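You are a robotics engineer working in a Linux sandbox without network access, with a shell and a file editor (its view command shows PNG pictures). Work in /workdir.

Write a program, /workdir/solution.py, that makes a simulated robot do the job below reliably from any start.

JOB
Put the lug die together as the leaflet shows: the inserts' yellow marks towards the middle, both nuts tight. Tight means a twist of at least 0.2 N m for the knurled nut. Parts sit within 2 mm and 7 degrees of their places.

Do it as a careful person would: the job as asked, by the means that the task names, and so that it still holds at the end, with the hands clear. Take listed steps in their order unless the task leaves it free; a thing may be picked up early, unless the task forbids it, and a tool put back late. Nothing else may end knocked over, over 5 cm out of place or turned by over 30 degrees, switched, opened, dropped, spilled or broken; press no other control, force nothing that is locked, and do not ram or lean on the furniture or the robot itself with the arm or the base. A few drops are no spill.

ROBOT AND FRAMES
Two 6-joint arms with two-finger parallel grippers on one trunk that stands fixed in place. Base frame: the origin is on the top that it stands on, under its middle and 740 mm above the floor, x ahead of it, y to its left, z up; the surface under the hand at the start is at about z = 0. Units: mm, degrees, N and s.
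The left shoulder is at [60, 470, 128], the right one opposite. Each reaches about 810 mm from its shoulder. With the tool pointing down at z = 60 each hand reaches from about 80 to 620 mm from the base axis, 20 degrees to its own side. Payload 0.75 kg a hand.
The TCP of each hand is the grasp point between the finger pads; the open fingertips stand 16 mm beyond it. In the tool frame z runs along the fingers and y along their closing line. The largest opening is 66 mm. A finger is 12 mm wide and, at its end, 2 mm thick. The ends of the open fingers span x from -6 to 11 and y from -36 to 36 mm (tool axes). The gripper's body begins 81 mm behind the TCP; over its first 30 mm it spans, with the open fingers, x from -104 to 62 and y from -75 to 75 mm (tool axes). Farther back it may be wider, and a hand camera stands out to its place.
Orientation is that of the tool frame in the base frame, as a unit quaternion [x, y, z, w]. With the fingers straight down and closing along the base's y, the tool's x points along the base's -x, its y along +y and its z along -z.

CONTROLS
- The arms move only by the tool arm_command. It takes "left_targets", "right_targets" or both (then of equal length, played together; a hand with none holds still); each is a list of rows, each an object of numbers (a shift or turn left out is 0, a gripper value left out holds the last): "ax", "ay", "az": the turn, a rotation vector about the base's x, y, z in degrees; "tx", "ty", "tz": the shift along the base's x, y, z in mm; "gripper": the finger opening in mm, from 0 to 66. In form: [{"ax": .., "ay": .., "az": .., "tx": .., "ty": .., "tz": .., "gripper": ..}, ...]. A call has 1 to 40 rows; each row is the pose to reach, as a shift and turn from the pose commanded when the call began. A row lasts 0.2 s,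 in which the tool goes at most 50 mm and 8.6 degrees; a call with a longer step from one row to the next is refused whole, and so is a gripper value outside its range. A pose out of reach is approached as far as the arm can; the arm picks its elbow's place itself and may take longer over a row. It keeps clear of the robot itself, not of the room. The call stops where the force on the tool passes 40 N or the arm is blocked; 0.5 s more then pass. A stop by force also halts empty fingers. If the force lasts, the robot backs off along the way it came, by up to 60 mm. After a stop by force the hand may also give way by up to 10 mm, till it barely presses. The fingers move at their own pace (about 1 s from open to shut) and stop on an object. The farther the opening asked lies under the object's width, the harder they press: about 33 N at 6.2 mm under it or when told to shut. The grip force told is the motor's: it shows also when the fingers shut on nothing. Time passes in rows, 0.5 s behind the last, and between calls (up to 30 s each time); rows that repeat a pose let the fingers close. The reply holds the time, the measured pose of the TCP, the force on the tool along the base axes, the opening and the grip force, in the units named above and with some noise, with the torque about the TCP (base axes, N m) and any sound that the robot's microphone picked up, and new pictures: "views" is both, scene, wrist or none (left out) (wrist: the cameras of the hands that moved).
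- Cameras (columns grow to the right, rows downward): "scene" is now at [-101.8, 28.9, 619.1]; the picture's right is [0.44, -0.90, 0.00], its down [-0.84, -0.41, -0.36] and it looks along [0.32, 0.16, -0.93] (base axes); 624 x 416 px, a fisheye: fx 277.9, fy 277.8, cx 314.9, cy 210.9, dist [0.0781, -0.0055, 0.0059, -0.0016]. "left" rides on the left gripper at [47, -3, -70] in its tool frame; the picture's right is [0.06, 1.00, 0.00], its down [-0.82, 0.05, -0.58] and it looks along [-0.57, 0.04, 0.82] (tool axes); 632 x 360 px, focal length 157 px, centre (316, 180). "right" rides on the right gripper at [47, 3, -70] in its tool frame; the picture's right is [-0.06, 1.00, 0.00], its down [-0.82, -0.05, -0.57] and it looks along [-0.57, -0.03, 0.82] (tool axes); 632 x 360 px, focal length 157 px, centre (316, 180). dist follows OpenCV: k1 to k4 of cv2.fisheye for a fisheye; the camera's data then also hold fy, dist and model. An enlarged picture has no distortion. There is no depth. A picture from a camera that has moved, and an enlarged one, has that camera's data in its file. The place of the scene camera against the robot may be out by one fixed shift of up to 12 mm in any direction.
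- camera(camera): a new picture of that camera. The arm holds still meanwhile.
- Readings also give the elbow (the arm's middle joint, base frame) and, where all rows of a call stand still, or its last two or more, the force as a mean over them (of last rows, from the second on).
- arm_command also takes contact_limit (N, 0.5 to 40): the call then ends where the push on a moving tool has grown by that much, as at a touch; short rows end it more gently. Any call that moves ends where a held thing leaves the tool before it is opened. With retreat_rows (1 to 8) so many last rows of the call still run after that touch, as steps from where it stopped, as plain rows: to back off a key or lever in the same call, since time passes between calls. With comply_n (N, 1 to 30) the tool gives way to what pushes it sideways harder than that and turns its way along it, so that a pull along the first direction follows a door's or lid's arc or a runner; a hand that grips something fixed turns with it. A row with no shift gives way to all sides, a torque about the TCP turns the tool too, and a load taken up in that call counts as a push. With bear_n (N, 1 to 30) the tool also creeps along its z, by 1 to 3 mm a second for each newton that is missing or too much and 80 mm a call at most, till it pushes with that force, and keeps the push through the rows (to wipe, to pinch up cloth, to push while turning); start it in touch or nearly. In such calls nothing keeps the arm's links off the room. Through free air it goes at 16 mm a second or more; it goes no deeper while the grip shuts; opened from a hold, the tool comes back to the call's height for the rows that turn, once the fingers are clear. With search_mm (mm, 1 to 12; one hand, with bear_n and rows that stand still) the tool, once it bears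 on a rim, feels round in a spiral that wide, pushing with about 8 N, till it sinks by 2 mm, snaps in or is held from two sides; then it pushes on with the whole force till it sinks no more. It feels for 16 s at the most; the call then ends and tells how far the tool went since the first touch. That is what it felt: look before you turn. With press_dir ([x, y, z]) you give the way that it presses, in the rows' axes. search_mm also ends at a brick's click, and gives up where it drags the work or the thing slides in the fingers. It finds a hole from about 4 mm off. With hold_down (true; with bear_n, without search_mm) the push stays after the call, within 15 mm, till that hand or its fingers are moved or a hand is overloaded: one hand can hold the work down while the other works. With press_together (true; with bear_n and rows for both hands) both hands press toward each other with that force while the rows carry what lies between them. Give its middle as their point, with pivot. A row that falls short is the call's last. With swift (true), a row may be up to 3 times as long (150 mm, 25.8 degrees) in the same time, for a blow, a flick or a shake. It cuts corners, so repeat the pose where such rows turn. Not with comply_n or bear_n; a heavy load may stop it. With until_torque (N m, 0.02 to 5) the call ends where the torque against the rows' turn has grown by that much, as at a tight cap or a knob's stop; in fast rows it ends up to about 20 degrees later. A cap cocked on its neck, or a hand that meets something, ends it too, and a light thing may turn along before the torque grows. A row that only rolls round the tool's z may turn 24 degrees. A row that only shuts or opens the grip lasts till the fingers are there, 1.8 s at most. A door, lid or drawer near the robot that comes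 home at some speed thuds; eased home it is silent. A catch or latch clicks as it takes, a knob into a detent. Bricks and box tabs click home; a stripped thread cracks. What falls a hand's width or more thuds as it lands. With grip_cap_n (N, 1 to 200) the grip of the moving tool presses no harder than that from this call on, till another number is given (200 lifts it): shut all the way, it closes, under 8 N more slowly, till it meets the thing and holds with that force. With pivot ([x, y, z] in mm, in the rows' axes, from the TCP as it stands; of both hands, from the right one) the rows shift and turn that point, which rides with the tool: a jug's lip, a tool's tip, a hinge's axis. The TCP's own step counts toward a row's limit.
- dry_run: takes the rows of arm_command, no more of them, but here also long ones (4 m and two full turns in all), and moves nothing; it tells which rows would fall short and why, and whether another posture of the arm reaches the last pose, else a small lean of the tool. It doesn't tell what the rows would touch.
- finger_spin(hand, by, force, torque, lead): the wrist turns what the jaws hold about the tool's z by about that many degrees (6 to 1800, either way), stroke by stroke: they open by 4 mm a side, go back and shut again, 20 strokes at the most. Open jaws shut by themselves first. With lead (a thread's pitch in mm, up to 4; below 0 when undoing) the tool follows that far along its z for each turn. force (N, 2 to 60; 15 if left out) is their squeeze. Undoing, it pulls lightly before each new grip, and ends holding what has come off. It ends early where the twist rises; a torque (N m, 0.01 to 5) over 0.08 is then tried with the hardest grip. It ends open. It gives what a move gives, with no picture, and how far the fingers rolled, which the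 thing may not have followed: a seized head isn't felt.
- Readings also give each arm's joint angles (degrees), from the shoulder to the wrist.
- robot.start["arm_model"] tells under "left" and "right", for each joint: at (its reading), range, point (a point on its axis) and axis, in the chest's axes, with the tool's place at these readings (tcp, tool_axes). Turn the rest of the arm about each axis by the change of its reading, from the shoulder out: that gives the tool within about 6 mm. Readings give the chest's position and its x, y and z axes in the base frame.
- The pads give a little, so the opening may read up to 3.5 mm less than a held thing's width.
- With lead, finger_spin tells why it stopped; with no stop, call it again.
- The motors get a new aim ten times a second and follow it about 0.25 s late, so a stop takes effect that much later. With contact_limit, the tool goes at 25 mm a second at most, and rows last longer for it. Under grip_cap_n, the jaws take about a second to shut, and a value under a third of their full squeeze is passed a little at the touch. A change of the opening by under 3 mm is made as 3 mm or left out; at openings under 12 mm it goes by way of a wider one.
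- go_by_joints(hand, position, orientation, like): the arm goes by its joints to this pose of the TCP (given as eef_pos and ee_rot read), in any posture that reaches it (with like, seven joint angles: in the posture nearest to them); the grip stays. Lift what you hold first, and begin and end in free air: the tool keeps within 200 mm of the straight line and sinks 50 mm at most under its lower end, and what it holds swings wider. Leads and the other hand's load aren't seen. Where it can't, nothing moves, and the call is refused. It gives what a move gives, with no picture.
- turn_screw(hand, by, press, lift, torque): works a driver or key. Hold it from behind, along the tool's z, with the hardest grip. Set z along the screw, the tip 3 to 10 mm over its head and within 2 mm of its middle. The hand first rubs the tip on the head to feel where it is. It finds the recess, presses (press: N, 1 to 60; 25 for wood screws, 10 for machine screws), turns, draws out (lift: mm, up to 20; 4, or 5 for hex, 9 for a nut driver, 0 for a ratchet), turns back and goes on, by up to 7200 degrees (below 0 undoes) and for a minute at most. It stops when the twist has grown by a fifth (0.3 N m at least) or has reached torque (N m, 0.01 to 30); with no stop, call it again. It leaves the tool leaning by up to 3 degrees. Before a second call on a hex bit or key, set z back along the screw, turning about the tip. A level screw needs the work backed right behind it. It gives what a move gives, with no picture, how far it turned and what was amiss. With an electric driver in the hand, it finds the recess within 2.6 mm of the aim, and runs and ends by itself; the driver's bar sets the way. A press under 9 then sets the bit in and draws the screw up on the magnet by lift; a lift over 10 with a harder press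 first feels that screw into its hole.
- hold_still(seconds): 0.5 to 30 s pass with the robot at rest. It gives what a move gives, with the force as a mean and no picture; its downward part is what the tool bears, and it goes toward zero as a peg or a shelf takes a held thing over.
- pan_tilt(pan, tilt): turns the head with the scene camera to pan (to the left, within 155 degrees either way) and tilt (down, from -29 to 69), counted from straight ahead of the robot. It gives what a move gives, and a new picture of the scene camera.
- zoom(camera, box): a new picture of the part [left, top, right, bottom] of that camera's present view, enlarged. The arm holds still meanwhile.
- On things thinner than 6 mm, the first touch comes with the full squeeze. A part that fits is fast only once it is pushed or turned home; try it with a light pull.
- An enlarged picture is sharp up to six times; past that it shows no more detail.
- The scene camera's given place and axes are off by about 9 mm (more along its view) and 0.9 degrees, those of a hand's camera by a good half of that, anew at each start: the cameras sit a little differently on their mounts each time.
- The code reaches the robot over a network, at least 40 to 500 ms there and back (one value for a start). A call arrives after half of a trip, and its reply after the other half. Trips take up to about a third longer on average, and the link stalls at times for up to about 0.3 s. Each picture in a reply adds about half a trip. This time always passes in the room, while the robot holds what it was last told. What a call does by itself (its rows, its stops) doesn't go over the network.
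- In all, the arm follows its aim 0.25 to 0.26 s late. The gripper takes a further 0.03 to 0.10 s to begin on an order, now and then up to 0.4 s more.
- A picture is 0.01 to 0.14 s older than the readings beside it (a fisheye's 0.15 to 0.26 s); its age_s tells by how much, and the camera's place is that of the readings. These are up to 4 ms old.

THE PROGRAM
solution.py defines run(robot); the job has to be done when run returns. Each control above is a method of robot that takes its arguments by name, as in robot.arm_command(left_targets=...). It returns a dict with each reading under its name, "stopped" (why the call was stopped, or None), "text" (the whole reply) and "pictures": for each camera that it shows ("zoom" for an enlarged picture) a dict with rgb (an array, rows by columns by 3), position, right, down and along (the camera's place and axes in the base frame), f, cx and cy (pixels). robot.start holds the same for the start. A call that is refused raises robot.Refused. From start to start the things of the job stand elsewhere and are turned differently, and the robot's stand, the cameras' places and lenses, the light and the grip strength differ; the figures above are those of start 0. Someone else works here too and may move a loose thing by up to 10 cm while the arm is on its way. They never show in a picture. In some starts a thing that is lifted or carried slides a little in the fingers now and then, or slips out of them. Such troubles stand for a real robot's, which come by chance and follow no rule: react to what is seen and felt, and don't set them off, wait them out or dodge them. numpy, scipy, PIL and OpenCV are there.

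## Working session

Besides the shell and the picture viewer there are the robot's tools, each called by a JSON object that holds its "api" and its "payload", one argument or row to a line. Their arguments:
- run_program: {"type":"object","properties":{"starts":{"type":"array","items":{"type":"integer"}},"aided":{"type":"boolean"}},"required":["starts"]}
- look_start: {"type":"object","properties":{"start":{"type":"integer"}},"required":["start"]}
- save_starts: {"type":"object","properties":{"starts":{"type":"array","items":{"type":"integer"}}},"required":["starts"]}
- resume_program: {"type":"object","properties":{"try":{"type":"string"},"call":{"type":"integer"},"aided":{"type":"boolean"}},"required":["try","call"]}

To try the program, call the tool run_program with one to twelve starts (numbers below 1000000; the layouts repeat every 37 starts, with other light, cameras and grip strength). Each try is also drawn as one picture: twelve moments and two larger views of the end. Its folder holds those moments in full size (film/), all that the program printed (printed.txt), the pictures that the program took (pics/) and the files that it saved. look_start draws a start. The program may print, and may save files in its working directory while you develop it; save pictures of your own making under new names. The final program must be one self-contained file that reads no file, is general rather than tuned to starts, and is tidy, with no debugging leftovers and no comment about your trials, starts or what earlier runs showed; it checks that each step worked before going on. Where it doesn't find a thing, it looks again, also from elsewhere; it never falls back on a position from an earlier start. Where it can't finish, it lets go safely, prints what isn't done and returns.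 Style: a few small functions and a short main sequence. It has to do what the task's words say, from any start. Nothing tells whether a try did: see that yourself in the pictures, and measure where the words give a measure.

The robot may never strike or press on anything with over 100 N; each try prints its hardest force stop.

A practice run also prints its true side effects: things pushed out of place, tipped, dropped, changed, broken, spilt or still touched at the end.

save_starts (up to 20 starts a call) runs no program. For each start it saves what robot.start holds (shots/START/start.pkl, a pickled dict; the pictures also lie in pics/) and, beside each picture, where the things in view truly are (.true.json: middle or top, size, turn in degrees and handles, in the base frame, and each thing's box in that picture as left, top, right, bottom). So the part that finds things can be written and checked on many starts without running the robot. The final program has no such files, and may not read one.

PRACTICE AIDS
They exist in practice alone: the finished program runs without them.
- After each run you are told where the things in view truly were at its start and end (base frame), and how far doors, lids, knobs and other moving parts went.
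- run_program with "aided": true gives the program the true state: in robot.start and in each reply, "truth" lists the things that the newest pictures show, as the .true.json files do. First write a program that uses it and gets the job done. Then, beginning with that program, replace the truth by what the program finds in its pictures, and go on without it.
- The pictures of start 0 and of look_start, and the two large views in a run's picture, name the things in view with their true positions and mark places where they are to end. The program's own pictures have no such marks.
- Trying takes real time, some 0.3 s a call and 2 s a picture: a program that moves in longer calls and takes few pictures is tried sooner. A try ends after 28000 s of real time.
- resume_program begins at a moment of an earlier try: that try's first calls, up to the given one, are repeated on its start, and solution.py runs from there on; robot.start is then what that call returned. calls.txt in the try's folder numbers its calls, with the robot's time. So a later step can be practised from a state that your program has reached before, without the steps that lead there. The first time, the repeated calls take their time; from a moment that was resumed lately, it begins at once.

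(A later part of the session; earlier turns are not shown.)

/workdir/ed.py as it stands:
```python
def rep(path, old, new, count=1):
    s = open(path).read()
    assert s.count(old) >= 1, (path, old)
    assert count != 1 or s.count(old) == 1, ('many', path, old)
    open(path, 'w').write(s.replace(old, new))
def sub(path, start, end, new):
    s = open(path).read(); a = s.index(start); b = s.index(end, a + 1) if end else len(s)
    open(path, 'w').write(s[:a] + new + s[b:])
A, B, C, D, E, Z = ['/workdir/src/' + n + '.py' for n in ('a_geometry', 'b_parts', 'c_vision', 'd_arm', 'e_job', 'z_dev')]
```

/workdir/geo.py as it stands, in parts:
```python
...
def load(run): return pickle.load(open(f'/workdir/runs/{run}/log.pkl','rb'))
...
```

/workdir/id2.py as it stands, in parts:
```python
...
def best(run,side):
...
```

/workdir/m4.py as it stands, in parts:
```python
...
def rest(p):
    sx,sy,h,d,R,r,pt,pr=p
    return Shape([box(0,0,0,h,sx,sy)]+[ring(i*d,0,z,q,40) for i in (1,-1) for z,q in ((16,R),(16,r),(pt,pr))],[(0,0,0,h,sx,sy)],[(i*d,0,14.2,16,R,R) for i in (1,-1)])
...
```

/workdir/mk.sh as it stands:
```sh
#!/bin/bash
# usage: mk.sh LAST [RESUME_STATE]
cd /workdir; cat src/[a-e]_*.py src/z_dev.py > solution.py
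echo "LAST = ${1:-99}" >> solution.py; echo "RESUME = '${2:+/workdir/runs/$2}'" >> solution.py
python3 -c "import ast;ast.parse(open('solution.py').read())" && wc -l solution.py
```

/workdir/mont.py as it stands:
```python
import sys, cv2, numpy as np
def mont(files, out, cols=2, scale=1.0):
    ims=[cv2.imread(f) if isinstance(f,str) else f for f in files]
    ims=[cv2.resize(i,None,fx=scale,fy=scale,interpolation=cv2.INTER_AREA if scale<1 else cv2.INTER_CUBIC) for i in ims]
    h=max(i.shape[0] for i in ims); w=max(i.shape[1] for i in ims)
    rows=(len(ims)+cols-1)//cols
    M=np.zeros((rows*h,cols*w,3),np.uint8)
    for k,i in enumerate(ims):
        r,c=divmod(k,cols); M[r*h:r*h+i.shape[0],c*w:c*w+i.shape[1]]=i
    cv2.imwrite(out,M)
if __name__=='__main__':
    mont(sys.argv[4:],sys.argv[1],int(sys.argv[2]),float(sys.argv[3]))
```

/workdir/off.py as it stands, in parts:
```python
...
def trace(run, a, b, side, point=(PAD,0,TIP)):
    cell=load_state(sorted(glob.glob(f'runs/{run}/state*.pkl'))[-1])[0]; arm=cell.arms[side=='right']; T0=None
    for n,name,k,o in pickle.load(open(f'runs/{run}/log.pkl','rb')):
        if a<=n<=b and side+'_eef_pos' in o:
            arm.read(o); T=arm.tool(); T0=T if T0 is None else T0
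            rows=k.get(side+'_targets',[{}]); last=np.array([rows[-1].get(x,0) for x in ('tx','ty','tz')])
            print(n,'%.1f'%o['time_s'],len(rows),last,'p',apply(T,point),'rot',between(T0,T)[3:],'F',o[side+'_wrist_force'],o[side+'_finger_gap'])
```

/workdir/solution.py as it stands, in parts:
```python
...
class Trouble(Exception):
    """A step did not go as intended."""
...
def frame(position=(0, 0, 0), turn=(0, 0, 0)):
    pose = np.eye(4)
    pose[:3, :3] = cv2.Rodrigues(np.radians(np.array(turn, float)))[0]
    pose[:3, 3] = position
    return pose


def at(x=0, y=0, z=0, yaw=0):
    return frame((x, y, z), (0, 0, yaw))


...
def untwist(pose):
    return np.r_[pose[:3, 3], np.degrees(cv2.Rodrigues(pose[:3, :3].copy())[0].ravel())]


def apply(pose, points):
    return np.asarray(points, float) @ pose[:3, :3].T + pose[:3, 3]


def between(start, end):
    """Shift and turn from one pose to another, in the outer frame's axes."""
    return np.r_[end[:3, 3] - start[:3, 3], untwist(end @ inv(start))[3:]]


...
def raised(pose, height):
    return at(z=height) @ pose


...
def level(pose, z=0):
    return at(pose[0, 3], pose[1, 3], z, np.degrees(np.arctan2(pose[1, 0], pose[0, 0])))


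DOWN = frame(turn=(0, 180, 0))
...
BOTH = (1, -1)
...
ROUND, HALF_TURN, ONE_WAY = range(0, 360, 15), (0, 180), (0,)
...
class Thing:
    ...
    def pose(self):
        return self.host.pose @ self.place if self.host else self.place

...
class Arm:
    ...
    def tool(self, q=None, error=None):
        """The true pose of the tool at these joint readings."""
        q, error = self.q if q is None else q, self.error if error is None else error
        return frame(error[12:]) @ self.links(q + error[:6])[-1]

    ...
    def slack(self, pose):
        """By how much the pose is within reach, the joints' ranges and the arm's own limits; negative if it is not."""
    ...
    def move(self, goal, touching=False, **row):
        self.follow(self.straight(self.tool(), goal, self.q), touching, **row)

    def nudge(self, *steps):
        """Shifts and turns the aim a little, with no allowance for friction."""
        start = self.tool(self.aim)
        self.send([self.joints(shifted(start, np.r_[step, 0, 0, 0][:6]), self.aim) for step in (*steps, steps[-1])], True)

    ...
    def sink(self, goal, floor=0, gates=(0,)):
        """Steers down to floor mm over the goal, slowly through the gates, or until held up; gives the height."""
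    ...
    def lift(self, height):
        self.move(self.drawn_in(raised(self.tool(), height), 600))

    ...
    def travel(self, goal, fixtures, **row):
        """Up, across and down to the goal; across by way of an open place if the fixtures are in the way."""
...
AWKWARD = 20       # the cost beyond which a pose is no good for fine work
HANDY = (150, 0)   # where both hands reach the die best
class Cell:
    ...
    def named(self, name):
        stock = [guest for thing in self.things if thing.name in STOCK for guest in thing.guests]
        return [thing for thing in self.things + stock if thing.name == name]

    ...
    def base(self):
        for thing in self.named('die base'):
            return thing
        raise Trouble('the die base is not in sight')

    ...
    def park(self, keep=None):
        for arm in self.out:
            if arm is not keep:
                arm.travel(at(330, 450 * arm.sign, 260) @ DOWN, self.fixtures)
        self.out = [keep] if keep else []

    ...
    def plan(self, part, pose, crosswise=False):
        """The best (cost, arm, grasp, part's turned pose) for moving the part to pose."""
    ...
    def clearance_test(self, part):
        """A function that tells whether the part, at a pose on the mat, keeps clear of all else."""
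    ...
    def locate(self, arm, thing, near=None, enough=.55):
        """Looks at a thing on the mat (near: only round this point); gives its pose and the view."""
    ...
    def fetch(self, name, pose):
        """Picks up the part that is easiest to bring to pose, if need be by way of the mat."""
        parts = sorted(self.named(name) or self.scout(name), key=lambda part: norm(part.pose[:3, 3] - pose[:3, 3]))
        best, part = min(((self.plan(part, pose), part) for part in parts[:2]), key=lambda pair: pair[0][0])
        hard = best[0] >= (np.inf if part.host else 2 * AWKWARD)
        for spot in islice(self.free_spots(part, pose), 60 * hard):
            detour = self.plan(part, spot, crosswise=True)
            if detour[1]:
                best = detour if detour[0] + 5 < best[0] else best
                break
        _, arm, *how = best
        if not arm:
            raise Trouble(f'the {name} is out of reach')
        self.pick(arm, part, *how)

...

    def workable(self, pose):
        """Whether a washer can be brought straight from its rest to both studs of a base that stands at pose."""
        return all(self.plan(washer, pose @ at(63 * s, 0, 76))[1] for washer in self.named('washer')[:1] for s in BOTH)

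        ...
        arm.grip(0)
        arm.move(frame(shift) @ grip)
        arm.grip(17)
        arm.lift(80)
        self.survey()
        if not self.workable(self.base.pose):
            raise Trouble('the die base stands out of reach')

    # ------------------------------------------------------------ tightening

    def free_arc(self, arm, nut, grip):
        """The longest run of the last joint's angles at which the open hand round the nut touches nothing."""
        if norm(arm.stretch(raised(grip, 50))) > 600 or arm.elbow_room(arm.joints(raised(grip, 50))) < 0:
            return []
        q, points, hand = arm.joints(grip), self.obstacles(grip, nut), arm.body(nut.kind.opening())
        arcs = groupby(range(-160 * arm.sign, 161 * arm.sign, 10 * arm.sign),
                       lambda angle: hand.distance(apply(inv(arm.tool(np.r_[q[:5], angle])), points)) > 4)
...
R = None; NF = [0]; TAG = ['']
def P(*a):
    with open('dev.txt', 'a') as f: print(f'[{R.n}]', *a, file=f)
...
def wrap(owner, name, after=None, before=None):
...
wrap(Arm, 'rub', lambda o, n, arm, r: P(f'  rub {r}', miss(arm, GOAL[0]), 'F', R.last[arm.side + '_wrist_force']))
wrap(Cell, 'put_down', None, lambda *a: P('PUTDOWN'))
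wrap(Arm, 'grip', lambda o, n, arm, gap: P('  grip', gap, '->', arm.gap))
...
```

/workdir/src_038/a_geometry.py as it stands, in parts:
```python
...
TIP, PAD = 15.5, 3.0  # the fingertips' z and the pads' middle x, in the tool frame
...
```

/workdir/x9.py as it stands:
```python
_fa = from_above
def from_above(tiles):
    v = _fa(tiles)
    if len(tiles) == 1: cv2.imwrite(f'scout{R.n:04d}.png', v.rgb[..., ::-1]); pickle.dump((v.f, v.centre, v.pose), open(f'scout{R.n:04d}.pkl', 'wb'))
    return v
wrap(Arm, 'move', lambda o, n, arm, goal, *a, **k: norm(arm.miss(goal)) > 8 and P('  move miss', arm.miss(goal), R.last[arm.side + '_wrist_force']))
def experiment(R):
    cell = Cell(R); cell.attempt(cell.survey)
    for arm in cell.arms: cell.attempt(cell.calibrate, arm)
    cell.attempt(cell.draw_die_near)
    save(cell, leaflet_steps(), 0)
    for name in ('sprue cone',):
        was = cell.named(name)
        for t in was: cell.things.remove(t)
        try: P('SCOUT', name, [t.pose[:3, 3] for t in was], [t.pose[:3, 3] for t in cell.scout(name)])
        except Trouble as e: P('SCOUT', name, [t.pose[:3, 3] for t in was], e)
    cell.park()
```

```bash
cd /workdir; for s in 20 57 117; do echo == $s; grep -v "learn" runs/041_start$s/dev.txt | cut -c1-200 | head -20; done; python3 - <<'E'
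from off import *
for s in (20,57):
  for n,name,k,o in pickle.load(open(f'runs/041_start{s}/log.pkl','rb')):
    if 120<=n<=127 and 'left_targets' in k: print(n,len(k['left_targets']),np.array(list(k['left_targets'][-1].values())),o['left_eef_pos'],o['left_wrist_force'],o['left_finger_gap'],o['left_gripper_force'],o['stopped'])
E
```

```text
== 20
[19] SURVEY 15 [('die', 114, 239, 83), ('pin', 122, -266, -74), ('hol', 319, 226, -1), ('eje', 328, 376, 50), ('was', 236, -272, 63), ('ins', 409, 67, 53), ('ins', 204, 27, -140), ('rai', 477, 269, 12
[110]   fit 57 locate met 0.89 n 718 f 437 [ 0.13 -0.47  0.3  -0.54 -0.16 -0.07]
[123]   sink -0.27 in 12 [-0.42 -0.27 -0.27 -0.66  0.06  0.26] F [0.6, -0.8, 4.2] gate 
[124]   grip 0 -> 7.6
[125]   move miss [-3.48 79.37 -2.11] [-1.6, 27.6, 4.7]
[126]   grip 17 -> 17.6
[127]   move miss [-0.54 -7.33 -7.46] [0.8, -4.0, -1.1]
[144] SURVEY 15 [('die', 123, 75, 88), ('pin', 122, -266, -74), ('hol', 319, 226, -1), ('eje', 328, 376, 50), ('was', 236, -272, 63), ('ins', 409, 67, 53), ('ins', 204, 27, -140), ('rai', 477, 269, 12
[147]   move miss [-0.35 -0.45 -9.99] [11.9, -11.1, 4.9]
[183] SCOUT sprue cone [array([285.65, -86.51,  -0.  ])] [array([286.38, -85.66,   0.  ])]
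== 57
[19] SURVEY 15 [('die', 113, 240, 83), ('pin', 124, -263, -74), ('hol', 318, 229, -1), ('eje', 327, 380, 50), ('was', 237, -269, 63), ('ins', 409, 71, 54), ('ins', 203, 28, -140), ('rai', 477, 273, 13
[108]   fit 77 locate met 0.87 n 641 f 392 [ 0.2  -0.36  0.22 -0.55 -0.16 -0.07]
[122]   sink -1.28 in 13 [-0.11  0.19 -1.28 -0.76 -0.04  0.04] F [0.0, 0.0, 3.6] gate 
[123]   grip 0 -> 8.0
[124]   !! arm_command stopped in row 21 (left hand): the held thing left the tool; the commanded pose is now the measured one []
[124] TROUBLE draw_die_near Trouble the left arm was stopped: stopped in row 21 (left hand): the held thing left the tool; the commanded pose is now the measured one 
[124] RECOVER
[125]   grip 10.0 -> 10.0
[126]   move miss [ 0.16 -3.33  7.72] [-0.9, 2.2, -3.4]
[143] SURVEY 15 [('die', 108, 80, 81), ('pin', 124, -263, -74), ('hol', 318, 229, -1), ('eje', 327, 380, 50), ('was', 237, -269, 63), ('ins', 409, 71, 53), ('ins', 203, 28, -140), ('rai', 477, 273, 12
[182] SCOUT sprue cone [array([286.14, -83.85,  -0.  ])] [array([286.44, -82.53,   0.  ])]
== 117
[19] SURVEY 15 [('die', 231, -33, 73), ('pin', 243, -258, -106), ('hol', 431, -9, 97), ('eje', 338, 172, 102), ('was', 336, -242, 92), ('ins', 401, 328, 60), ('ins', 431, 151, 44), ('rai', 235, 387, 1
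[25]   move miss [ 0.06 -1.06 -9.08] [0.2, 1.0, -2.4]
[130] SCOUT sprue cone [array([ 455.26, -112.36,    0.  ])] [array([ 460.44, -115.31,    0.  ])]
120 2 [ 0.12 -0.17 -4.06 -0.    0.01 -0.03] [99.8, 174.7, 54.2] [0.4, -0.5, 3.7] 16.6 0.1 None
121 2 [ 0.05  0.06 -1.78 -0.    0.01 -0.01] [99.9, 174.9, 52.6] [-0.2, -1.7, 5.5] 16.6 0.0 None
122 2 [-0.01 -0.05 -1.06 -0.    0.   -0.  ] [100.0, 174.9, 51.3] [-0.1, 0.2, 3.1] 16.6 0.0 None
123 2 [-0.04 -0.08 -1.   -0.    0.   -0.  ] [99.5, 174.5, 50.0] [0.6, -0.8, 4.2] 16.6 0.0 None
124 3 [0. 0. 0. 0. 0. 0. 0.] [99.5, 175.0, 49.3] [-0.4, -3.4, 9.6] 7.6 33.4 None
125 30 [  22.28 -241.43   10.64    0.09   -0.42    0.33] [117.0, 14.3, 47.4] [-1.6, 27.6, 4.7] 7.6 33.0 None
126 3 [ 0.  0.  0.  0.  0.  0. 17.] [116.5, 9.6, 47.7] [-1.4, 17.8, 2.0] 17.6 3.5 None
127 8 [-0.42 -2.52 80.52 -0.56 -0.05  0.07] [116.3, 2.0, 120.2] [0.8, -4.0, -1.1] 16.6 0.1 None
120 2 [ 0.19  0.   -1.33  0.    0.   -0.01] [99.8, 175.1, 51.3] [-0.2, -1.1, 3.8] 17.2 0.1 None
121 2 [ 0.07  0.   -1.    0.    0.   -0.  ] [100.0, 175.3, 50.5] [0.6, -1.2, 5.0] 17.2 0.1 None
122 2 [-0.05 -0.1  -1.   -0.    0.   -0.  ] [99.8, 175.3, 48.7] [0.0, 0.0, 3.6] 17.2 0.0 None
123 3 [0. 0. 0. 0. 0. 0. 0.] [99.7, 175.0, 48.6] [-1.2, -0.1, 6.0] 8.0 24.0 None
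124 30 [  21.04 -242.69   12.2    -0.27   -0.29    0.58] [118.2, -11.2, 48.0] [1.2, -4.1, 0.8] 0.0 18.3 stopped in row 21 (left hand): the held thing left the tool; the commanded pose is now the measured one
125 3 [ 0.  0.  0.  0.  0.  0. 10.] [118.1, -11.1, 47.9] [0.7, -2.8, 0.8] 10.0 0.1 None
126 6 [ 0.38 -2.76 54.55 -1.86 -0.13  0.14] [118.4, -14.4, 95.6] [-0.9, 2.2, -3.4] 10.0 0.0 None
127 5 [ 0.01  0.85 32.72  0.   -0.02  0.13] [118.0, -14.6, 128.4] [-0.3, 0.5, -2.5] 10.0 0.0 None
```

```bash
cd /workdir; grep -n "^12[3-7]\b" runs/041_start20/calls.txt | cut -c1-260; python3 - <<'E'
from off import *
trace('041_start20',123,128,'left',(PAD,0,TIP)); trace('041_start57',122,126,'left')
for n,name,k,o in pickle.load(open(f'runs/041_start20/log.pkl','rb')):
    if 124<=n<=127: print(n,o['left_joint angles'],o['left_torque'], [x for x in o if x.split('_')[0] not in ('left','right')])
E
ls runs/041_start57/film
```

```text
123:123 227.6 s arm_command
124:124 229.0 s arm_command
125:125 233.4 s arm_command
126:126 234.7 s arm_command
127:127 236.9 s arm_command
123 227.6 2 [-0.04 -0.08 -1.  ] p [105.31 176.42  35.85] rot [0. 0. 0.] F [0.6, -0.8, 4.2] 16.6
124 229.0 3 [0. 0. 0.] p [105.36 176.9   35.15] rot [-0.12 -0.11  0.01] F [-0.4, -3.4, 9.6] 7.6
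125 233.4 30 [  22.28 -241.43   10.64] p [121.43  16.83  34.01] rot [ 2.39 -0.01  0.18] F [-1.6, 27.6, 4.7] 7.6
126 234.7 3 [0. 0. 0.] p [120.91  11.97  34.31] rot [ 1.82  0.04 -0.06] F [-1.4, 17.8, 2.0] 17.6
127 236.9 8 [-0.42 -2.52 80.52] p [120.37   4.65 106.84] rot [ 1.68 -0.1  -0.69] F [0.8, -4.0, -1.1] 16.6
128 238.1 3 [-0.    0.22  8.18] p [119.14   3.21 115.65] rot [ 1.68 -0.09 -0.62] F [0.5, -3.4, -0.6] 16.6
122 232.8 2 [-0.05 -0.1  -1.  ] p [104.75 178.06  34.77] rot [0. 0. 0.] F [0.0, 0.0, 3.6] 17.2
123 234.4 3 [0. 0. 0.] p [104.65 177.73  34.66] rot [-0.11  0.01  0.  ] F [-1.2, -0.1, 6.0] 8.0
124 239.6 30 [  21.04 -242.69   12.2 ] p [122.31  -7.93  34.69] rot [0.9  0.12 0.02] F [1.2, -4.1, 0.8] 0.0
125 241.0 3 [0. 0. 0.] p [122.17  -7.83  34.6 ] rot [0.91 0.24 0.02] F [0.7, -2.8, 0.8] 10.0
126 242.8 6 [ 0.38 -2.76 54.55] p [122.33 -11.16  82.32] rot [-0.15  0.02 -0.15] F [-0.9, 2.2, -3.4] 10.0
124 [83.4, -1.2, 0.0, 128.2, -2.0, 51.7, -104.1] [0.48, -0.02, 0.05] ['stopped', 'time_s', "left joints allow a turn about the tool's z of", 'chest position', 'chest axes', 'head pan, tilt', 'truth']
125 [83.7, 26.9, 0.0, 87.0, -2.2, 67.2, -103.7] [-0.39, -0.06, 0.06] ['stopped', 'time_s', 'left hand out of reach, approached as far as the arm can', "left joints allow a turn about the tool's z of", 'chest position', 'chest axes', 'head pan, tilt', 'truth']
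126 [83.9, 27.4, 0.0, 86.2, -2.1, 67.0, -103.8] [-0.16, -0.03, 0.01] ['stopped', 'time_s', "left joints allow a turn about the tool's z of", 'chest position', 'chest axes', 'head pan, tilt', 'truth']
127 [84.0, 24.4, 0.0, 76.5, -2.1, 79.5, -104.4] [0.04, -0.07, -0.04] ['stopped', 'time_s', "left joints allow a turn about the tool's z of", 'chest position', 'chest axes', 'head pan, tilt', 'truth']
00_0s.png
01_14s.png
02_45s.png
03_62s.png
04_79s.png
05_97s.png
06_136s.png
07_165s.png
08_200s.png
09_240s.png
10_288s.png
11_335s.png
```

```bash
cd /workdir; python3 - <<'E'
from ed import *
sub(E, "    def workable(self, pose):", "    # ------------------------------------------------------------ tightening", '''    def tracks(self):
        """Clear ways to pull the base straight by a stud, as lists of its poses with that stud ahead."""
        clear = self.clearance_test(self.base)
        for end, bearing in product(HALF_TURN, range(-50, 51, 2)):
            track = [self.base.pose @ at(yaw=end)]
            way = (track[0] @ at(yaw=bearing))[:3, 0]
            while len(track) < 30:
                swing = at(63) @ at(yaw=5 * way @ track[-1][:3, 1]) @ at(-63)
                track = [*track, frame(10 * way) @ track[-1] @ swing]
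                if clear(track[-1]):
                    yield track
                elif len(track) > 3:
                    break

    def tow(self, start, end):
        """Pulls the base from one pose towards the other, with a finger behind the stud that goes ahead."""
        holds = [at(63, 0, 36, 90 * s) @ DOWN @ at(-PAD, 0, -TIP) for s in BOTH]
        arm, hold = max(product(self.arms, holds), key=lambda how: min(how[0].slack(pose @ how[1]) for pose in (start, end)))
        self.park(arm)
        self.base.place = start
        arm.travel(raised(start @ hold, 80), self.fixtures, gripper=17)
        grip = self.locate(arm, self.base, enough=.7)[0] @ hold
        arm.move(raised(grip, 66))
        if arm.sink(grip) > 4:
            raise Trouble('the fingers do not get round the stud')
        arm.grip(0)
        arm.move(end @ hold)
        self.base.place = level(arm.tool() @ inv(hold))
        arm.nudge(-10 * end[:3, 0])
        arm.grip(17)
        arm.lift(80)
        self.locate(arm, self.base, enough=.7)

    def draw_die_near(self):
        """Pulls the bare base to the middle if the washers cannot be brought to it straight from their rest."""
        studs = [self.base.pose @ at(63 * s, 0, 76) for s in BOTH]
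        if all(self.plan(washer, stud)[0] < 15 for washer, stud in zip(self.named('washer'), studs)):
            return
        for _ in range(6):
            track = min(self.tracks(), key=lambda track: norm(track[-1][:2, 3] - HANDY) + 4 * len(track), default=[])
            if len(track) < 4:
                return
            self.tow(track[0], track[:8][-1])

''')
rep(Z, "wrap(Cell, 'put_down'", "wrap(Cell, 'tow', lambda o, n, c, a, b: P('  towed', untwist(c.base.pose)[[0, 1, 5]]), lambda c, a, b: P('TOW', untwist(a)[[0, 1, 5]], untwist(b)[[0, 1, 5]]))\nwrap(Cell, 'scout', lambda o, n, c, name: P('SCOUT', name, o[0].pose[:2, 3]))\nwrap(Cell, 'put_down'")
rep(E, "hard = best[0] >= (np.inf if part.host else 2 * AWKWARD)", "hard = best[0] >= (np.inf if part.kind.tips < 0 else 2 * AWKWARD)")
E
sed -i "s/for name in ('sprue cone',):/for name in ():/" x9.py; ./mk.sh 0; cat x9.py >> solution.py
```

```text
1649 solution.py
```

{"api": "run_program", "payload": {
  "starts": [20,57,94],
  "aided": true
}}

```text
start 20: the program ran to its end; ended at 466 s after 322 calls; force stops 3, the hardest at 40 N; side effects: none; picture: runs/042_start20/film.png
truly, at the start (base frame, mm): die base middle [111.0, 240.0, 43.0], turned -97.0 degrees; spacer rail middle [271.0, -147.0, 17.0], turned -20.0 degrees; spacer rail middle [475.0, 275.0, 17.0], turned -167.0 degrees; ejector plate middle [324.0, 381.0, 5.0], turned 50.0 degrees; return spring middle [364.0, -47.0, 12.0], turned 132.0 degrees; return spring middle [352.0, -114.0, 12.0], turned 76.0 degrees; holder plate middle [316.0, 230.0, 7.0], turned -1.0 degrees; runner block middle [262.0, 21.0, 8.0], turned 9.0 degrees; cavity insert middle [203.0, 29.0, 8.0], turned -139.0 degrees; cavity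 insert middle [409.0, 72.0, 8.0], turned 54.0 degrees; sprue cone middle [287.0, -83.0, 15.0], turned -149.0 degrees; washer middle [250.0, -247.0, 15.0], turned -117.0 degrees; washer middle [227.0, -292.0, 15.0], turned -117.0 degrees; knurled nut middle [336.0, -350.0, 11.0], turned 61.0 degrees; knurled nut middle [279.0, -34.0, 11.0], turned 90.0 degrees; die leaflet middle [585.0, 0.0, 133.0], turned -90.0 degrees
truly, at the end (base frame, mm): die base middle [120.0, 27.0, 43.0], turned -90.0 degrees; spacer rail middle [271.0, -147.0, 17.0], turned -20.0 degrees; spacer rail middle [475.0, 275.0, 17.0], turned -167.0 degrees; ejector plate middle [324.0, 381.0, 5.0], turned 50.0 degrees; return spring middle [364.0, -47.0, 12.0], turned 132.0 degrees; return spring middle [352.0, -114.0, 12.0], turned 76.0 degrees; holder plate middle [316.0, 230.0, 7.0], turned -1.0 degrees; runner block middle [262.0, 21.0, 8.0], turned 9.0 degrees; cavity insert middle [203.0, 29.0, 8.0], turned -139.0 degrees; cavity insert middle [409.0, 72.0, 8.0], turned 54.0 degrees; sprue cone middle [287.0, -83.0, 15.0], turned -149.0 degrees; washer middle [250.0, -247.0, 15.0], turned -117.0 degrees; washer middle [227.0, -292.0, 15.0], turned -117.0 degrees; knurled nut middle [336.0, -350.0, 11.0], turned 61.0 degrees; knurled nut middle [279.0, -34.0, 11.0], turned 90.0 degrees; washer rest middle [238.0, -269.0, 8.0], turned -117.0 degrees

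start 57: the program ran to its end; ended at 353 s after 208 calls; force stops 0; side effects: none; picture: runs/042_start57/film.png
truly, at the start (base frame, mm): die base middle [111.0, 240.0, 43.0], turned -97.0 degrees; spacer rail middle [271.0, -147.0, 17.0], turned -20.0 degrees; spacer rail middle [475.0, 275.0, 17.0], turned -167.0 degrees; ejector plate middle [324.0, 381.0, 5.0], turned 50.0 degrees; return spring middle [364.0, -47.0, 12.0], turned 132.0 degrees; return spring middle [352.0, -114.0, 12.0], turned 76.0 degrees; holder plate middle [316.0, 230.0, 7.0], turned -1.0 degrees; runner block middle [262.0, 21.0, 8.0], turned 9.0 degrees; cavity insert middle [203.0, 29.0, 8.0], turned -139.0 degrees; cavity insert middle [409.0, 72.0, 8.0], turned 54.0 degrees; sprue cone middle [287.0, -83.0, 15.0], turned -149.0 degrees; washer middle [250.0, -247.0, 15.0], turned -117.0 degrees; washer middle [227.0, -292.0, 15.0], turned -117.0 degrees; knurled nut middle [336.0, -350.0, 11.0], turned 61.0 degrees; knurled nut middle [279.0, -34.0, 11.0], turned 90.0 degrees; die leaflet middle [585.0, 0.0, 133.0], turned -90.0 degrees
truly, at the end (base frame, mm): die base middle [121.0, 20.0, 43.0], turned -89.0 degrees; spacer rail middle [271.0, -147.0, 17.0], turned -20.0 degrees; spacer rail middle [475.0, 275.0, 17.0], turned -167.0 degrees; ejector plate middle [324.0, 381.0, 5.0], turned 50.0 degrees; return spring middle [364.0, -47.0, 12.0], turned 132.0 degrees; return spring middle [352.0, -114.0, 12.0], turned 76.0 degrees; holder plate middle [316.0, 230.0, 7.0], turned -1.0 degrees; runner block middle [262.0, 21.0, 8.0], turned 9.0 degrees; cavity insert middle [203.0, 29.0, 8.0], turned -139.0 degrees; cavity insert middle [409.0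, 72.0, 8.0], turned 54.0 degrees; sprue cone middle [287.0, -83.0, 15.0], turned -149.0 degrees; washer middle [250.0, -247.0, 15.0], turned -117.0 degrees; washer middle [227.0, -292.0, 15.0], turned -117.0 degrees; knurled nut middle [336.0, -350.0, 11.0], turned 61.0 degrees; knurled nut middle [279.0, -34.0, 11.0], turned 90.0 degrees; washer rest middle [238.0, -269.0, 8.0], turned -117.0 degrees

start 94: the program ran to its end; ended at 390 s after 234 calls; force stops 0; side effects: none; picture: runs/042_start94/film.png
truly, at the start (base frame, mm): die base middle [111.0, 240.0, 43.0], turned -97.0 degrees; spacer rail middle [271.0, -147.0, 17.0], turned -20.0 degrees; spacer rail middle [475.0, 275.0, 17.0], turned -167.0 degrees; ejector plate middle [324.0, 381.0, 5.0], turned 50.0 degrees; ejector pin middle [129.0, -210.0, 32.0], turned -73.0 degrees; ejector pin middle [139.0, -242.0, 32.0], turned -73.0 degrees; ejector pin middle [148.0, -274.0, 32.0], turned -73.0 degrees; ejector pin middle [158.0, -305.0, 32.0], turned -73.0 degrees; return spring middle [364.0, -47.0, 12.0], turned 132.0 degrees; return spring middle [352.0, -114.0, 12.0], turned 76.0 degrees; holder plate middle [316.0, 230.0, 7.0], turned -1.0 degrees; runner block middle [262.0, 21.0, 8.0], turned 9.0 degrees; cavity insert middle [203.0, 29.0, 8.0], turned -139.0 degrees; cavity insert middle [409.0, 72.0, 8.0], turned 54.0 degrees; sprue cone middle [287.0, -83.0, 15.0], turned -149.0 degrees; washer middle [250.0, -247.0, 15.0], turned -117.0 degrees
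truly, at the end (base frame, mm): die base middle [123.0, 12.0, 43.0], turned -89.0 degrees; spacer rail middle [271.0, -147.0, 17.0], turned -20.0 degrees; spacer rail middle [475.0, 275.0, 17.0], turned -167.0 degrees; ejector plate middle [324.0, 381.0, 5.0], turned 50.0 degrees; return spring middle [364.0, -47.0, 12.0], turned 132.0 degrees; return spring middle [352.0, -114.0, 12.0], turned 76.0 degrees; holder plate middle [316.0, 230.0, 7.0], turned -1.0 degrees; runner block middle [262.0, 21.0, 8.0], turned 9.0 degrees; cavity insert middle [203.0, 29.0, 8.0], turned -139.0 degrees; cavity insert middle [409.0, 72.0, 8.0], turned 54.0 degrees; sprue cone middle [287.0, -83.0, 15.0], turned -149.0 degrees; washer middle [250.0, -247.0, 15.0], turned -117.0 degrees; washer middle [227.0, -292.0, 15.0], turned -117.0 degrees; knurled nut middle [336.0, -350.0, 11.0], turned 61.0 degrees; knurled nut middle [279.0, -34.0, 11.0], turned 90.0 degrees; washer rest middle [238.0, -269.0, 8.0], turned -117.0 degrees
```

```bash
cd /workdir; for s in 20 57 94; do echo == $s; grep "TOW\|towed\|TROUBLE\|!!\|move miss\|SURVEY" runs/042_start$s/dev.txt | cut -c1-170 | head -30; done;  python3 - <<'E'
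from off import *
for s in (20,57,94):
  for n,name,k,o in pickle.load(open(f'runs/042_start{s}/log.pkl','rb')):
    if 'left_targets' in k and 6<o['left_finger_gap']<9 or o.get('stopped'): print(s,n,len(k['left_targets']),np.array(list(k['left_targets'][-1].values()))[:3],o['left_eef_pos'],o['left_wrist_force'],o['left_finger_gap'])
E
```

```text
== 20
[19] SURVEY 15 [('die', 114, 239, 83), ('pin', 122, -266, -74), ('hol', 319, 226, -1), ('eje', 328, 376, 50), ('was', 236, -272, 63), ('ins', 409, 68, 53), ('ins', 203, 2
[101] TOW [113.85 239.19 -97.46] [113.21 169.91 -91.81]
[124]   !! arm_command stopped in row 4 (left hand): the force on the tool passed its limit at 40 N (the readings are from after the stop); the commanded pose is now the 
[124] TROUBLE draw_die_near Trouble the left arm was stopped: stopped in row 4 (left hand): the force on the tool passed its limit at 40 N (the readings are from after th
[126]   move miss [-1.11 -1.22 10.24] [0.9, -4.7, -1.7]
[142] SURVEY 15 [('die', 114, 236, 83), ('pin', 122, -266, -74), ('hol', 319, 226, -1), ('eje', 328, 376, 50), ('was', 236, -272, 62), ('ins', 409, 68, 53), ('ins', 203, 
[142] TOW [114.09 235.91 -97.35] [113.57 166.63 -91.71]
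[161]   !! arm_command stopped in row 4 (left hand): the force on the tool passed its limit at 40 N (the readings are from after the stop); the commanded pose is now the 
[161] TROUBLE draw_die_near Trouble the left arm was stopped: stopped in row 4 (left hand): the force on the tool passed its limit at 40 N (the readings are from after th
[163]   move miss [0.15 1.92 8.84] [-0.7, 1.8, -1.9]
[179] SURVEY 15 [('die', 114, 229, 83), ('pin', 122, -266, -74), ('hol', 319, 226, -1), ('eje', 328, 376, 50), ('was', 236, -272, 62), ('ins', 409, 68, 53), ('ins', 203, 
[179] TOW [114.21 229.34 -97.02] [114.1  160.05 -91.37]
[196]   !! arm_command stopped in row 4 (left hand): the force on the tool passed its limit at 40 N (the readings are from after the stop); the commanded pose is now the 
[196] TROUBLE draw_die_near Trouble the left arm was stopped: stopped in row 4 (left hand): the force on the tool passed its limit at 40 N (the readings are from after th
[198]   move miss [0.15 4.23 7.51] [-0.2, 1.8, -4.1]
[214] SURVEY 15 [('die', 114, 217, 83), ('pin', 122, -266, -74), ('hol', 319, 226, -1), ('eje', 328, 376, 50), ('was', 236, -272, 62), ('ins', 409, 68, 53), ('ins', 203, 
[214] TOW [114.25 216.59 -96.69] [114.54 147.31 -91.04]
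[233]   move miss [ 0.89 10.64 -3.33] [-0.3, 18.1, -3.1]
[238]   towed [116.9  157.41 -93.46]
[238] TOW [116.9  157.41 -93.46] [118.3   87.74 -89.68]
[258]   move miss [ 0.58  7.2  -5.57] [0.3, 17.8, -4.6]
[261]   move miss [-1.42 -8.89  0.09] [-0.2, -3.8, -1.0]
[262]   towed [120.09  94.09 -91.52]
[262] TOW [120.09  94.09 -91.52] [122.44  24.31 -88.69]
[284]   move miss [-5.41 66.69 -1.48] [-2.2, 28.8, 4.8]
[287]   move miss [-0.71 -6.65 -9.12] [-0.3, -0.3, -1.7]
[288]   towed [120.46  90.46 -91.51]
[288] TOW [120.46  90.46 -91.51] [122.82  20.68 -88.68]
[314]   move miss [-4.08  5.77 -4.51] [-0.9, 15.6, -8.8]
[318]   towed [121.28  25.61 -90.13]
== 57
[19] SURVEY 15 [('die', 113, 240, 83), ('pin', 123, -263, -74), ('hol', 318, 229, -1), ('eje', 327, 380, 50), ('was', 236, -269, 63), ('ins', 409, 71, 53), ('ins', 203, 2
[98] TOW [112.81 240.16 -97.15] [112.53 170.88 -91.51]
[122]   move miss [ 0.23  8.35 -7.05] [0.3, 14.7, -8.2]
[125]   move miss [-1.1  -8.25  3.33] [-0.7, -0.7, -1.6]
[127]   towed [113.83 178.46 -94.14]
[127] TOW [113.83 178.46 -94.14] [115.8  108.99 -89.42]
[147]   move miss [-0.31  9.07 -2.93] [-0.9, 18.4, 3.7]
[150]   move miss [-1.07 -7.93 -2.66] [-0.6, -0.6, -0.5]
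[151]   towed [117.06 117.26 -90.9 ]
[151] TOW [117.06 117.26 -90.9 ] [120.18  47.51 -88.07]
[172]   move miss [-0.11  8.29 -7.63] [-2.7, 19.0, -8.5]
[176]   towed [121.47  55.39 -89.27]
[176] TOW [121.47  55.39 -89.27] [122.7   15.42 -88.65]
[200]   move miss [-4.53  8.49 -4.19] [1.2, 20.6, 0.2]
[203]   move miss [ 3.44 -9.38 -1.32] [-0.2, 0.2, -2.3]
[204]   towed [120.99  21.48 -89.21]
== 94
[19] SURVEY 15 [('die', 112, 240, 83), ('pin', 123, -265, -74), ('hol', 317, 228, -1), ('eje', 325, 378, 50), ('was', 237, -271, 63), ('ins', 408, 70, 54), ('ins', 203, 2
[101] TOW [112.   239.72 -97.06] [111.84 170.44 -91.42]
[124]   move miss [  0.23   5.95 -10.87] [-0.7, 8.3, -8.4]
[127]   move miss [-0.63 -5.82  7.31] [-0.1, 2.9, -3.6]
[128]   towed [111.35 175.28 -94.21]
[128] TOW [111.35 175.28 -94.21] [114.64 106.08 -88.56]
[148]   move miss [-0.84  9.81 -9.25] [-0.6, 12.5, -3.7]
[151]   move miss [-0.53 -8.69  3.12] [-0.6, -0.1, -2.3]
[153]   towed [115.03 115.07 -91.9 ]
[153] TOW [115.03 115.07 -91.9 ] [119.71  45.73 -87.19]
[173]   move miss [-7.82 51.5  -1.24] [-3.8, 29.0, 7.5]
[176]   move miss [  0.98  -7.09 -11.04] [-0.5, -3.0, -2.9]
[177]   towed [116.39  96.93 -91.12]
[177] TOW [116.39  96.93 -91.12] [122.02  27.66 -86.41]
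[197]   move miss [-0.76  7.97 -5.55] [-1.8, 18.7, 0.2]
[201]   towed [123.53  35.52 -88.54]
[201] TOW [123.53  35.52 -88.54] [123.77   5.53 -89.02]
[226]   move miss [-2.5   9.63 -1.99] [-0.4, 18.3, -4.2]
[229]   move miss [ 2.3  -9.73 -1.67] [0.2, 2.0, -0.3]
[230]   towed [123.35  11.44 -88.95]
20 123 3 [0. 0. 0.] [105.7, 174.3, 49.6] [0.3, 0.0, 2.5] 7.6
20 124 8 [  7.01 -72.28   4.75] [107.3, 170.4, 45.6] [2.7, -14.0, -6.7] 7.9
20 160 3 [0. 0. 0.] [106.6, 170.9, 50.3] [0.6, 0.9, 7.3] 7.6
20 161 8 [  6.13 -73.18   6.12] [107.8, 163.8, 47.2] [1.8, -14.3, -0.6] 7.9
20 195 3 [0. 0. 0.] [107.9, 164.5, 50.5] [-1.1, 0.2, 4.1] 7.6
20 196 7 [  4.37 -72.17   4.65] [111.1, 148.4, 41.1] [2.3, -19.6, 0.6] 7.9
20 232 3 [0. 0. 0.] [107.6, 151.7, 50.2] [-0.3, 0.2, 7.0] 7.6
20 233 8 [  8.72 -71.     7.18] [115.6, 92.2, 46.3] [-0.3, 18.1, -3.1] 7.9
20 234 2 [ 0.1  10.03  0.03] [115.4, 92.4, 46.3] [1.8, -7.5, 1.3] 7.6
20 257 3 [0. 0. 0.] [108.4, 92.4, 49.7] [-0.7, -2.1, 9.1] 7.6
20 258 12 [  5.12 -74.42   7.56] [115.0, 29.0, 43.9] [0.3, 17.8, -4.6] 7.9
20 259 2 [-0.14 10.03  0.03] [114.8, 29.3, 43.9] [1.6, -15.5, -1.1] 7.6
20 283 3 [0. 0. 0.] [113.6, 28.7, 48.6] [-1.1, 3.9, 3.1] 7.6
20 284 12 [  4.41 -69.26   8.1 ] [114.2, 25.2, 48.0] [-2.2, 28.8, 4.8] 7.9
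20 285 2 [-0.32 10.02  0.03] [114.0, 25.4, 48.0] [2.6, -6.2, 9.5] 7.6
57 121 3 [0. 0. 0.] [106.0, 174.1, 50.1] [-0.2, 2.9, 5.4] 7.8
57 122 8 [  6.03 -73.17   6.5 ] [112.7, 112.4, 42.8] [0.3, 14.7, -8.2] 8.0
57 123 2 [ 0.23 10.02  0.04] [112.6, 112.5, 43.0] [2.1, -10.1, -4.2] 7.8
57 146 3 [0. 0. 0.] [110.5, 112.1, 49.7] [-0.9, -2.2, 8.8] 7.8
57 147 11 [  6.96 -72.25   7.3 ] [118.0, 51.3, 46.7] [-0.9, 18.4, 3.7] 8.0
57 148 2 [-0.14 10.01  0.04] [117.8, 51.7, 46.7] [0.5, -7.0, 4.1] 7.8
57 171 3 [0. 0. 0.] [110.8, 51.2, 48.8] [0.8, -2.1, 6.1] 7.8
57 172 12 [  7.2  -72.78   9.31] [118.3, -11.1, 41.8] [-2.7, 19.0, -8.5] 8.0
57 173 2 [-0.38 10.01  0.04] [118.2, -10.8, 41.8] [1.3, -14.9, -0.6] 7.8
94 123 3 [0. 0. 0.] [106.2, 174.3, 49.7] [-1.0, 0.0, 4.3] 7.7
94 124 8 [  5.89 -74.43   6.14] [112.5, 110.0, 38.7] [-0.7, 8.3, -8.4] 7.9
94 125 2 [ 0.24 10.02  0.04] [112.3, 110.0, 38.6] [2.4, -17.4, -5.4] 7.7
94 147 3 [0. 0. 0.] [109.5, 109.6, 48.9] [-0.4, -2.1, 8.1] 7.7
94 148 11 [  6.67 -72.34   7.8 ] [117.4, 49.5, 40.1] [-0.6, 12.5, -3.7] 7.9
94 149 2 [-0.26 10.01  0.04] [117.2, 49.7, 40.3] [1.7, -13.1, -3.5] 7.7
94 172 3 [0. 0. 0.] [108.1, 49.4, 49.1] [-0.4, 0.9, 5.1] 7.7
94 173 12 [ 11.38 -72.64   8.35] [110.9, 31.0, 48.1] [-3.8, 29.0, 7.5] 7.7
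94 174 2 [-0.5  10.    0.04] [110.7, 31.2, 48.0] [-0.8, -1.5, 12.0] 7.7
94 196 3 [0. 0. 0.] [109.9, 30.8, 49.3] [-0.3, -2.6, 8.4] 7.7
94 197 12 [ 13.41 -70.92   8.74] [121.4, -30.9, 43.5] [-1.8, 18.7, 0.2] 7.7
94 198 2 [-0.64 10.    0.04] [121.3, -30.6, 43.5] [1.7, -16.3, 2.1] 7.7
```

```bash
cd /workdir; python3 - <<'E'
from ed import *
rep(E, "        arm.move(end @ hold)\n", "        arm.nudge(*np.linspace((0, 0, 6, 0, 0, 0), between(grip, raised(end @ hold, 14)), 30))\n")
rep(E, "arm.nudge(-10 * end[:3, 0])", "arm.nudge(-5 * end[:3, 0])")
rep(Z, "wrap(Cell, 'put_down'", "wrap(Arm, 'nudge', lambda o, n, arm, *a: len(a) == 30 and P('  pulled', apply(arm.tool(), (0, 0, TIP)), R.last[arm.side + '_wrist_force']))\nwrap(Cell, 'put_down'")
E
./mk.sh 0; cat x9.py >> solution.py
```

```text
1650 solution.py
```

{"api": "run_program", "payload": {
  "starts": [20,94],
  "aided": true
}}

```text
start 20: the program ran to its end; ended at 362 s after 210 calls; force stops 0; side effects: none; picture: runs/043_start20/film.png
truly, at the start (base frame, mm): die base middle [111.0, 240.0, 43.0], turned -97.0 degrees; spacer rail middle [271.0, -147.0, 17.0], turned -20.0 degrees; spacer rail middle [475.0, 275.0, 17.0], turned -167.0 degrees; ejector plate middle [324.0, 381.0, 5.0], turned 50.0 degrees; return spring middle [364.0, -47.0, 12.0], turned 132.0 degrees; return spring middle [352.0, -114.0, 12.0], turned 76.0 degrees; holder plate middle [316.0, 230.0, 7.0], turned -1.0 degrees; runner block middle [262.0, 21.0, 8.0], turned 9.0 degrees; cavity insert middle [203.0, 29.0, 8.0], turned -139.0 degrees; cavity insert middle [409.0, 72.0, 8.0], turned 54.0 degrees; sprue cone middle [287.0, -83.0, 15.0], turned -149.0 degrees; washer middle [250.0, -247.0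, 15.0], turned -117.0 degrees; washer middle [227.0, -292.0, 15.0], turned -117.0 degrees; knurled nut middle [336.0, -350.0, 11.0], turned 61.0 degrees; knurled nut middle [279.0, -34.0, 11.0], turned 90.0 degrees; die leaflet middle [585.0, 0.0, 133.0], turned -90.0 degrees
truly, at the end (base frame, mm): die base middle [119.0, 18.0, 43.0], turned -90.0 degrees; spacer rail middle [271.0, -147.0, 17.0], turned -20.0 degrees; spacer rail middle [475.0, 275.0, 17.0], turned -167.0 degrees; ejector plate middle [324.0, 381.0, 5.0], turned 50.0 degrees; return spring middle [364.0, -47.0, 12.0], turned 132.0 degrees; return spring middle [352.0, -114.0, 12.0], turned 76.0 degrees; holder plate middle [316.0, 230.0, 7.0], turned -1.0 degrees; runner block middle [262.0, 21.0, 8.0], turned 9.0 degrees; cavity insert middle [203.0, 29.0, 8.0], turned -139.0 degrees; cavity insert middle [409.0, 72.0, 8.0], turned 54.0 degrees; sprue cone middle [287.0, -83.0, 15.0], turned -149.0 degrees; washer middle [250.0, -247.0, 15.0], turned -117.0 degrees; washer middle [227.0, -292.0, 15.0], turned -117.0 degrees; knurled nut middle [336.0, -350.0, 11.0], turned 61.0 degrees; knurled nut middle [279.0, -34.0, 11.0], turned 90.0 degrees; washer rest middle [238.0, -269.0, 8.0], turned -117.0 degrees

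start 94: the program ran to its end; ended at 381 s after 210 calls; force stops 0; side effects: none; picture: runs/043_start94/film.png
truly, at the start (base frame, mm): die base middle [111.0, 240.0, 43.0], turned -97.0 degrees; spacer rail middle [271.0, -147.0, 17.0], turned -20.0 degrees; spacer rail middle [475.0, 275.0, 17.0], turned -167.0 degrees; ejector plate middle [324.0, 381.0, 5.0], turned 50.0 degrees; ejector pin middle [129.0, -210.0, 32.0], turned -73.0 degrees; ejector pin middle [139.0, -242.0, 32.0], turned -73.0 degrees; ejector pin middle [148.0, -274.0, 32.0], turned -73.0 degrees; ejector pin middle [158.0, -305.0, 32.0], turned -73.0 degrees; return spring middle [364.0, -47.0, 12.0], turned 132.0 degrees; return spring middle [352.0, -114.0, 12.0], turned 76.0 degrees; holder plate middle [316.0, 230.0, 7.0], turned -1.0 degrees; runner block middle [262.0, 21.0, 8.0], turned 9.0 degrees; cavity insert middle [203.0, 29.0, 8.0], turned -139.0 degrees; cavity insert middle [409.0, 72.0, 8.0], turned 54.0 degrees; sprue cone middle [287.0, -83.0, 15.0], turned -149.0 degrees; washer middle [250.0, -247.0, 15.0], turned -117.0 degrees
truly, at the end (base frame, mm): die base middle [121.0, 16.0, 43.0], turned -89.0 degrees; spacer rail middle [271.0, -147.0, 17.0], turned -20.0 degrees; spacer rail middle [475.0, 275.0, 17.0], turned -167.0 degrees; ejector plate middle [324.0, 381.0, 5.0], turned 50.0 degrees; return spring middle [364.0, -47.0, 12.0], turned 132.0 degrees; return spring middle [352.0, -114.0, 12.0], turned 76.0 degrees; holder plate middle [316.0, 230.0, 7.0], turned -1.0 degrees; runner block middle [262.0, 21.0, 8.0], turned 9.0 degrees; cavity insert middle [203.0, 29.0, 8.0], turned -139.0 degrees; cavity insert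 middle [409.0, 72.0, 8.0], turned 54.0 degrees; sprue cone middle [287.0, -83.0, 15.0], turned -149.0 degrees; washer middle [250.0, -247.0, 15.0], turned -117.0 degrees; washer middle [227.0, -292.0, 15.0], turned -117.0 degrees; knurled nut middle [336.0, -350.0, 11.0], turned 61.0 degrees; knurled nut middle [279.0, -34.0, 11.0], turned 90.0 degrees; washer rest middle [238.0, -269.0, 8.0], turned -117.0 degrees
```

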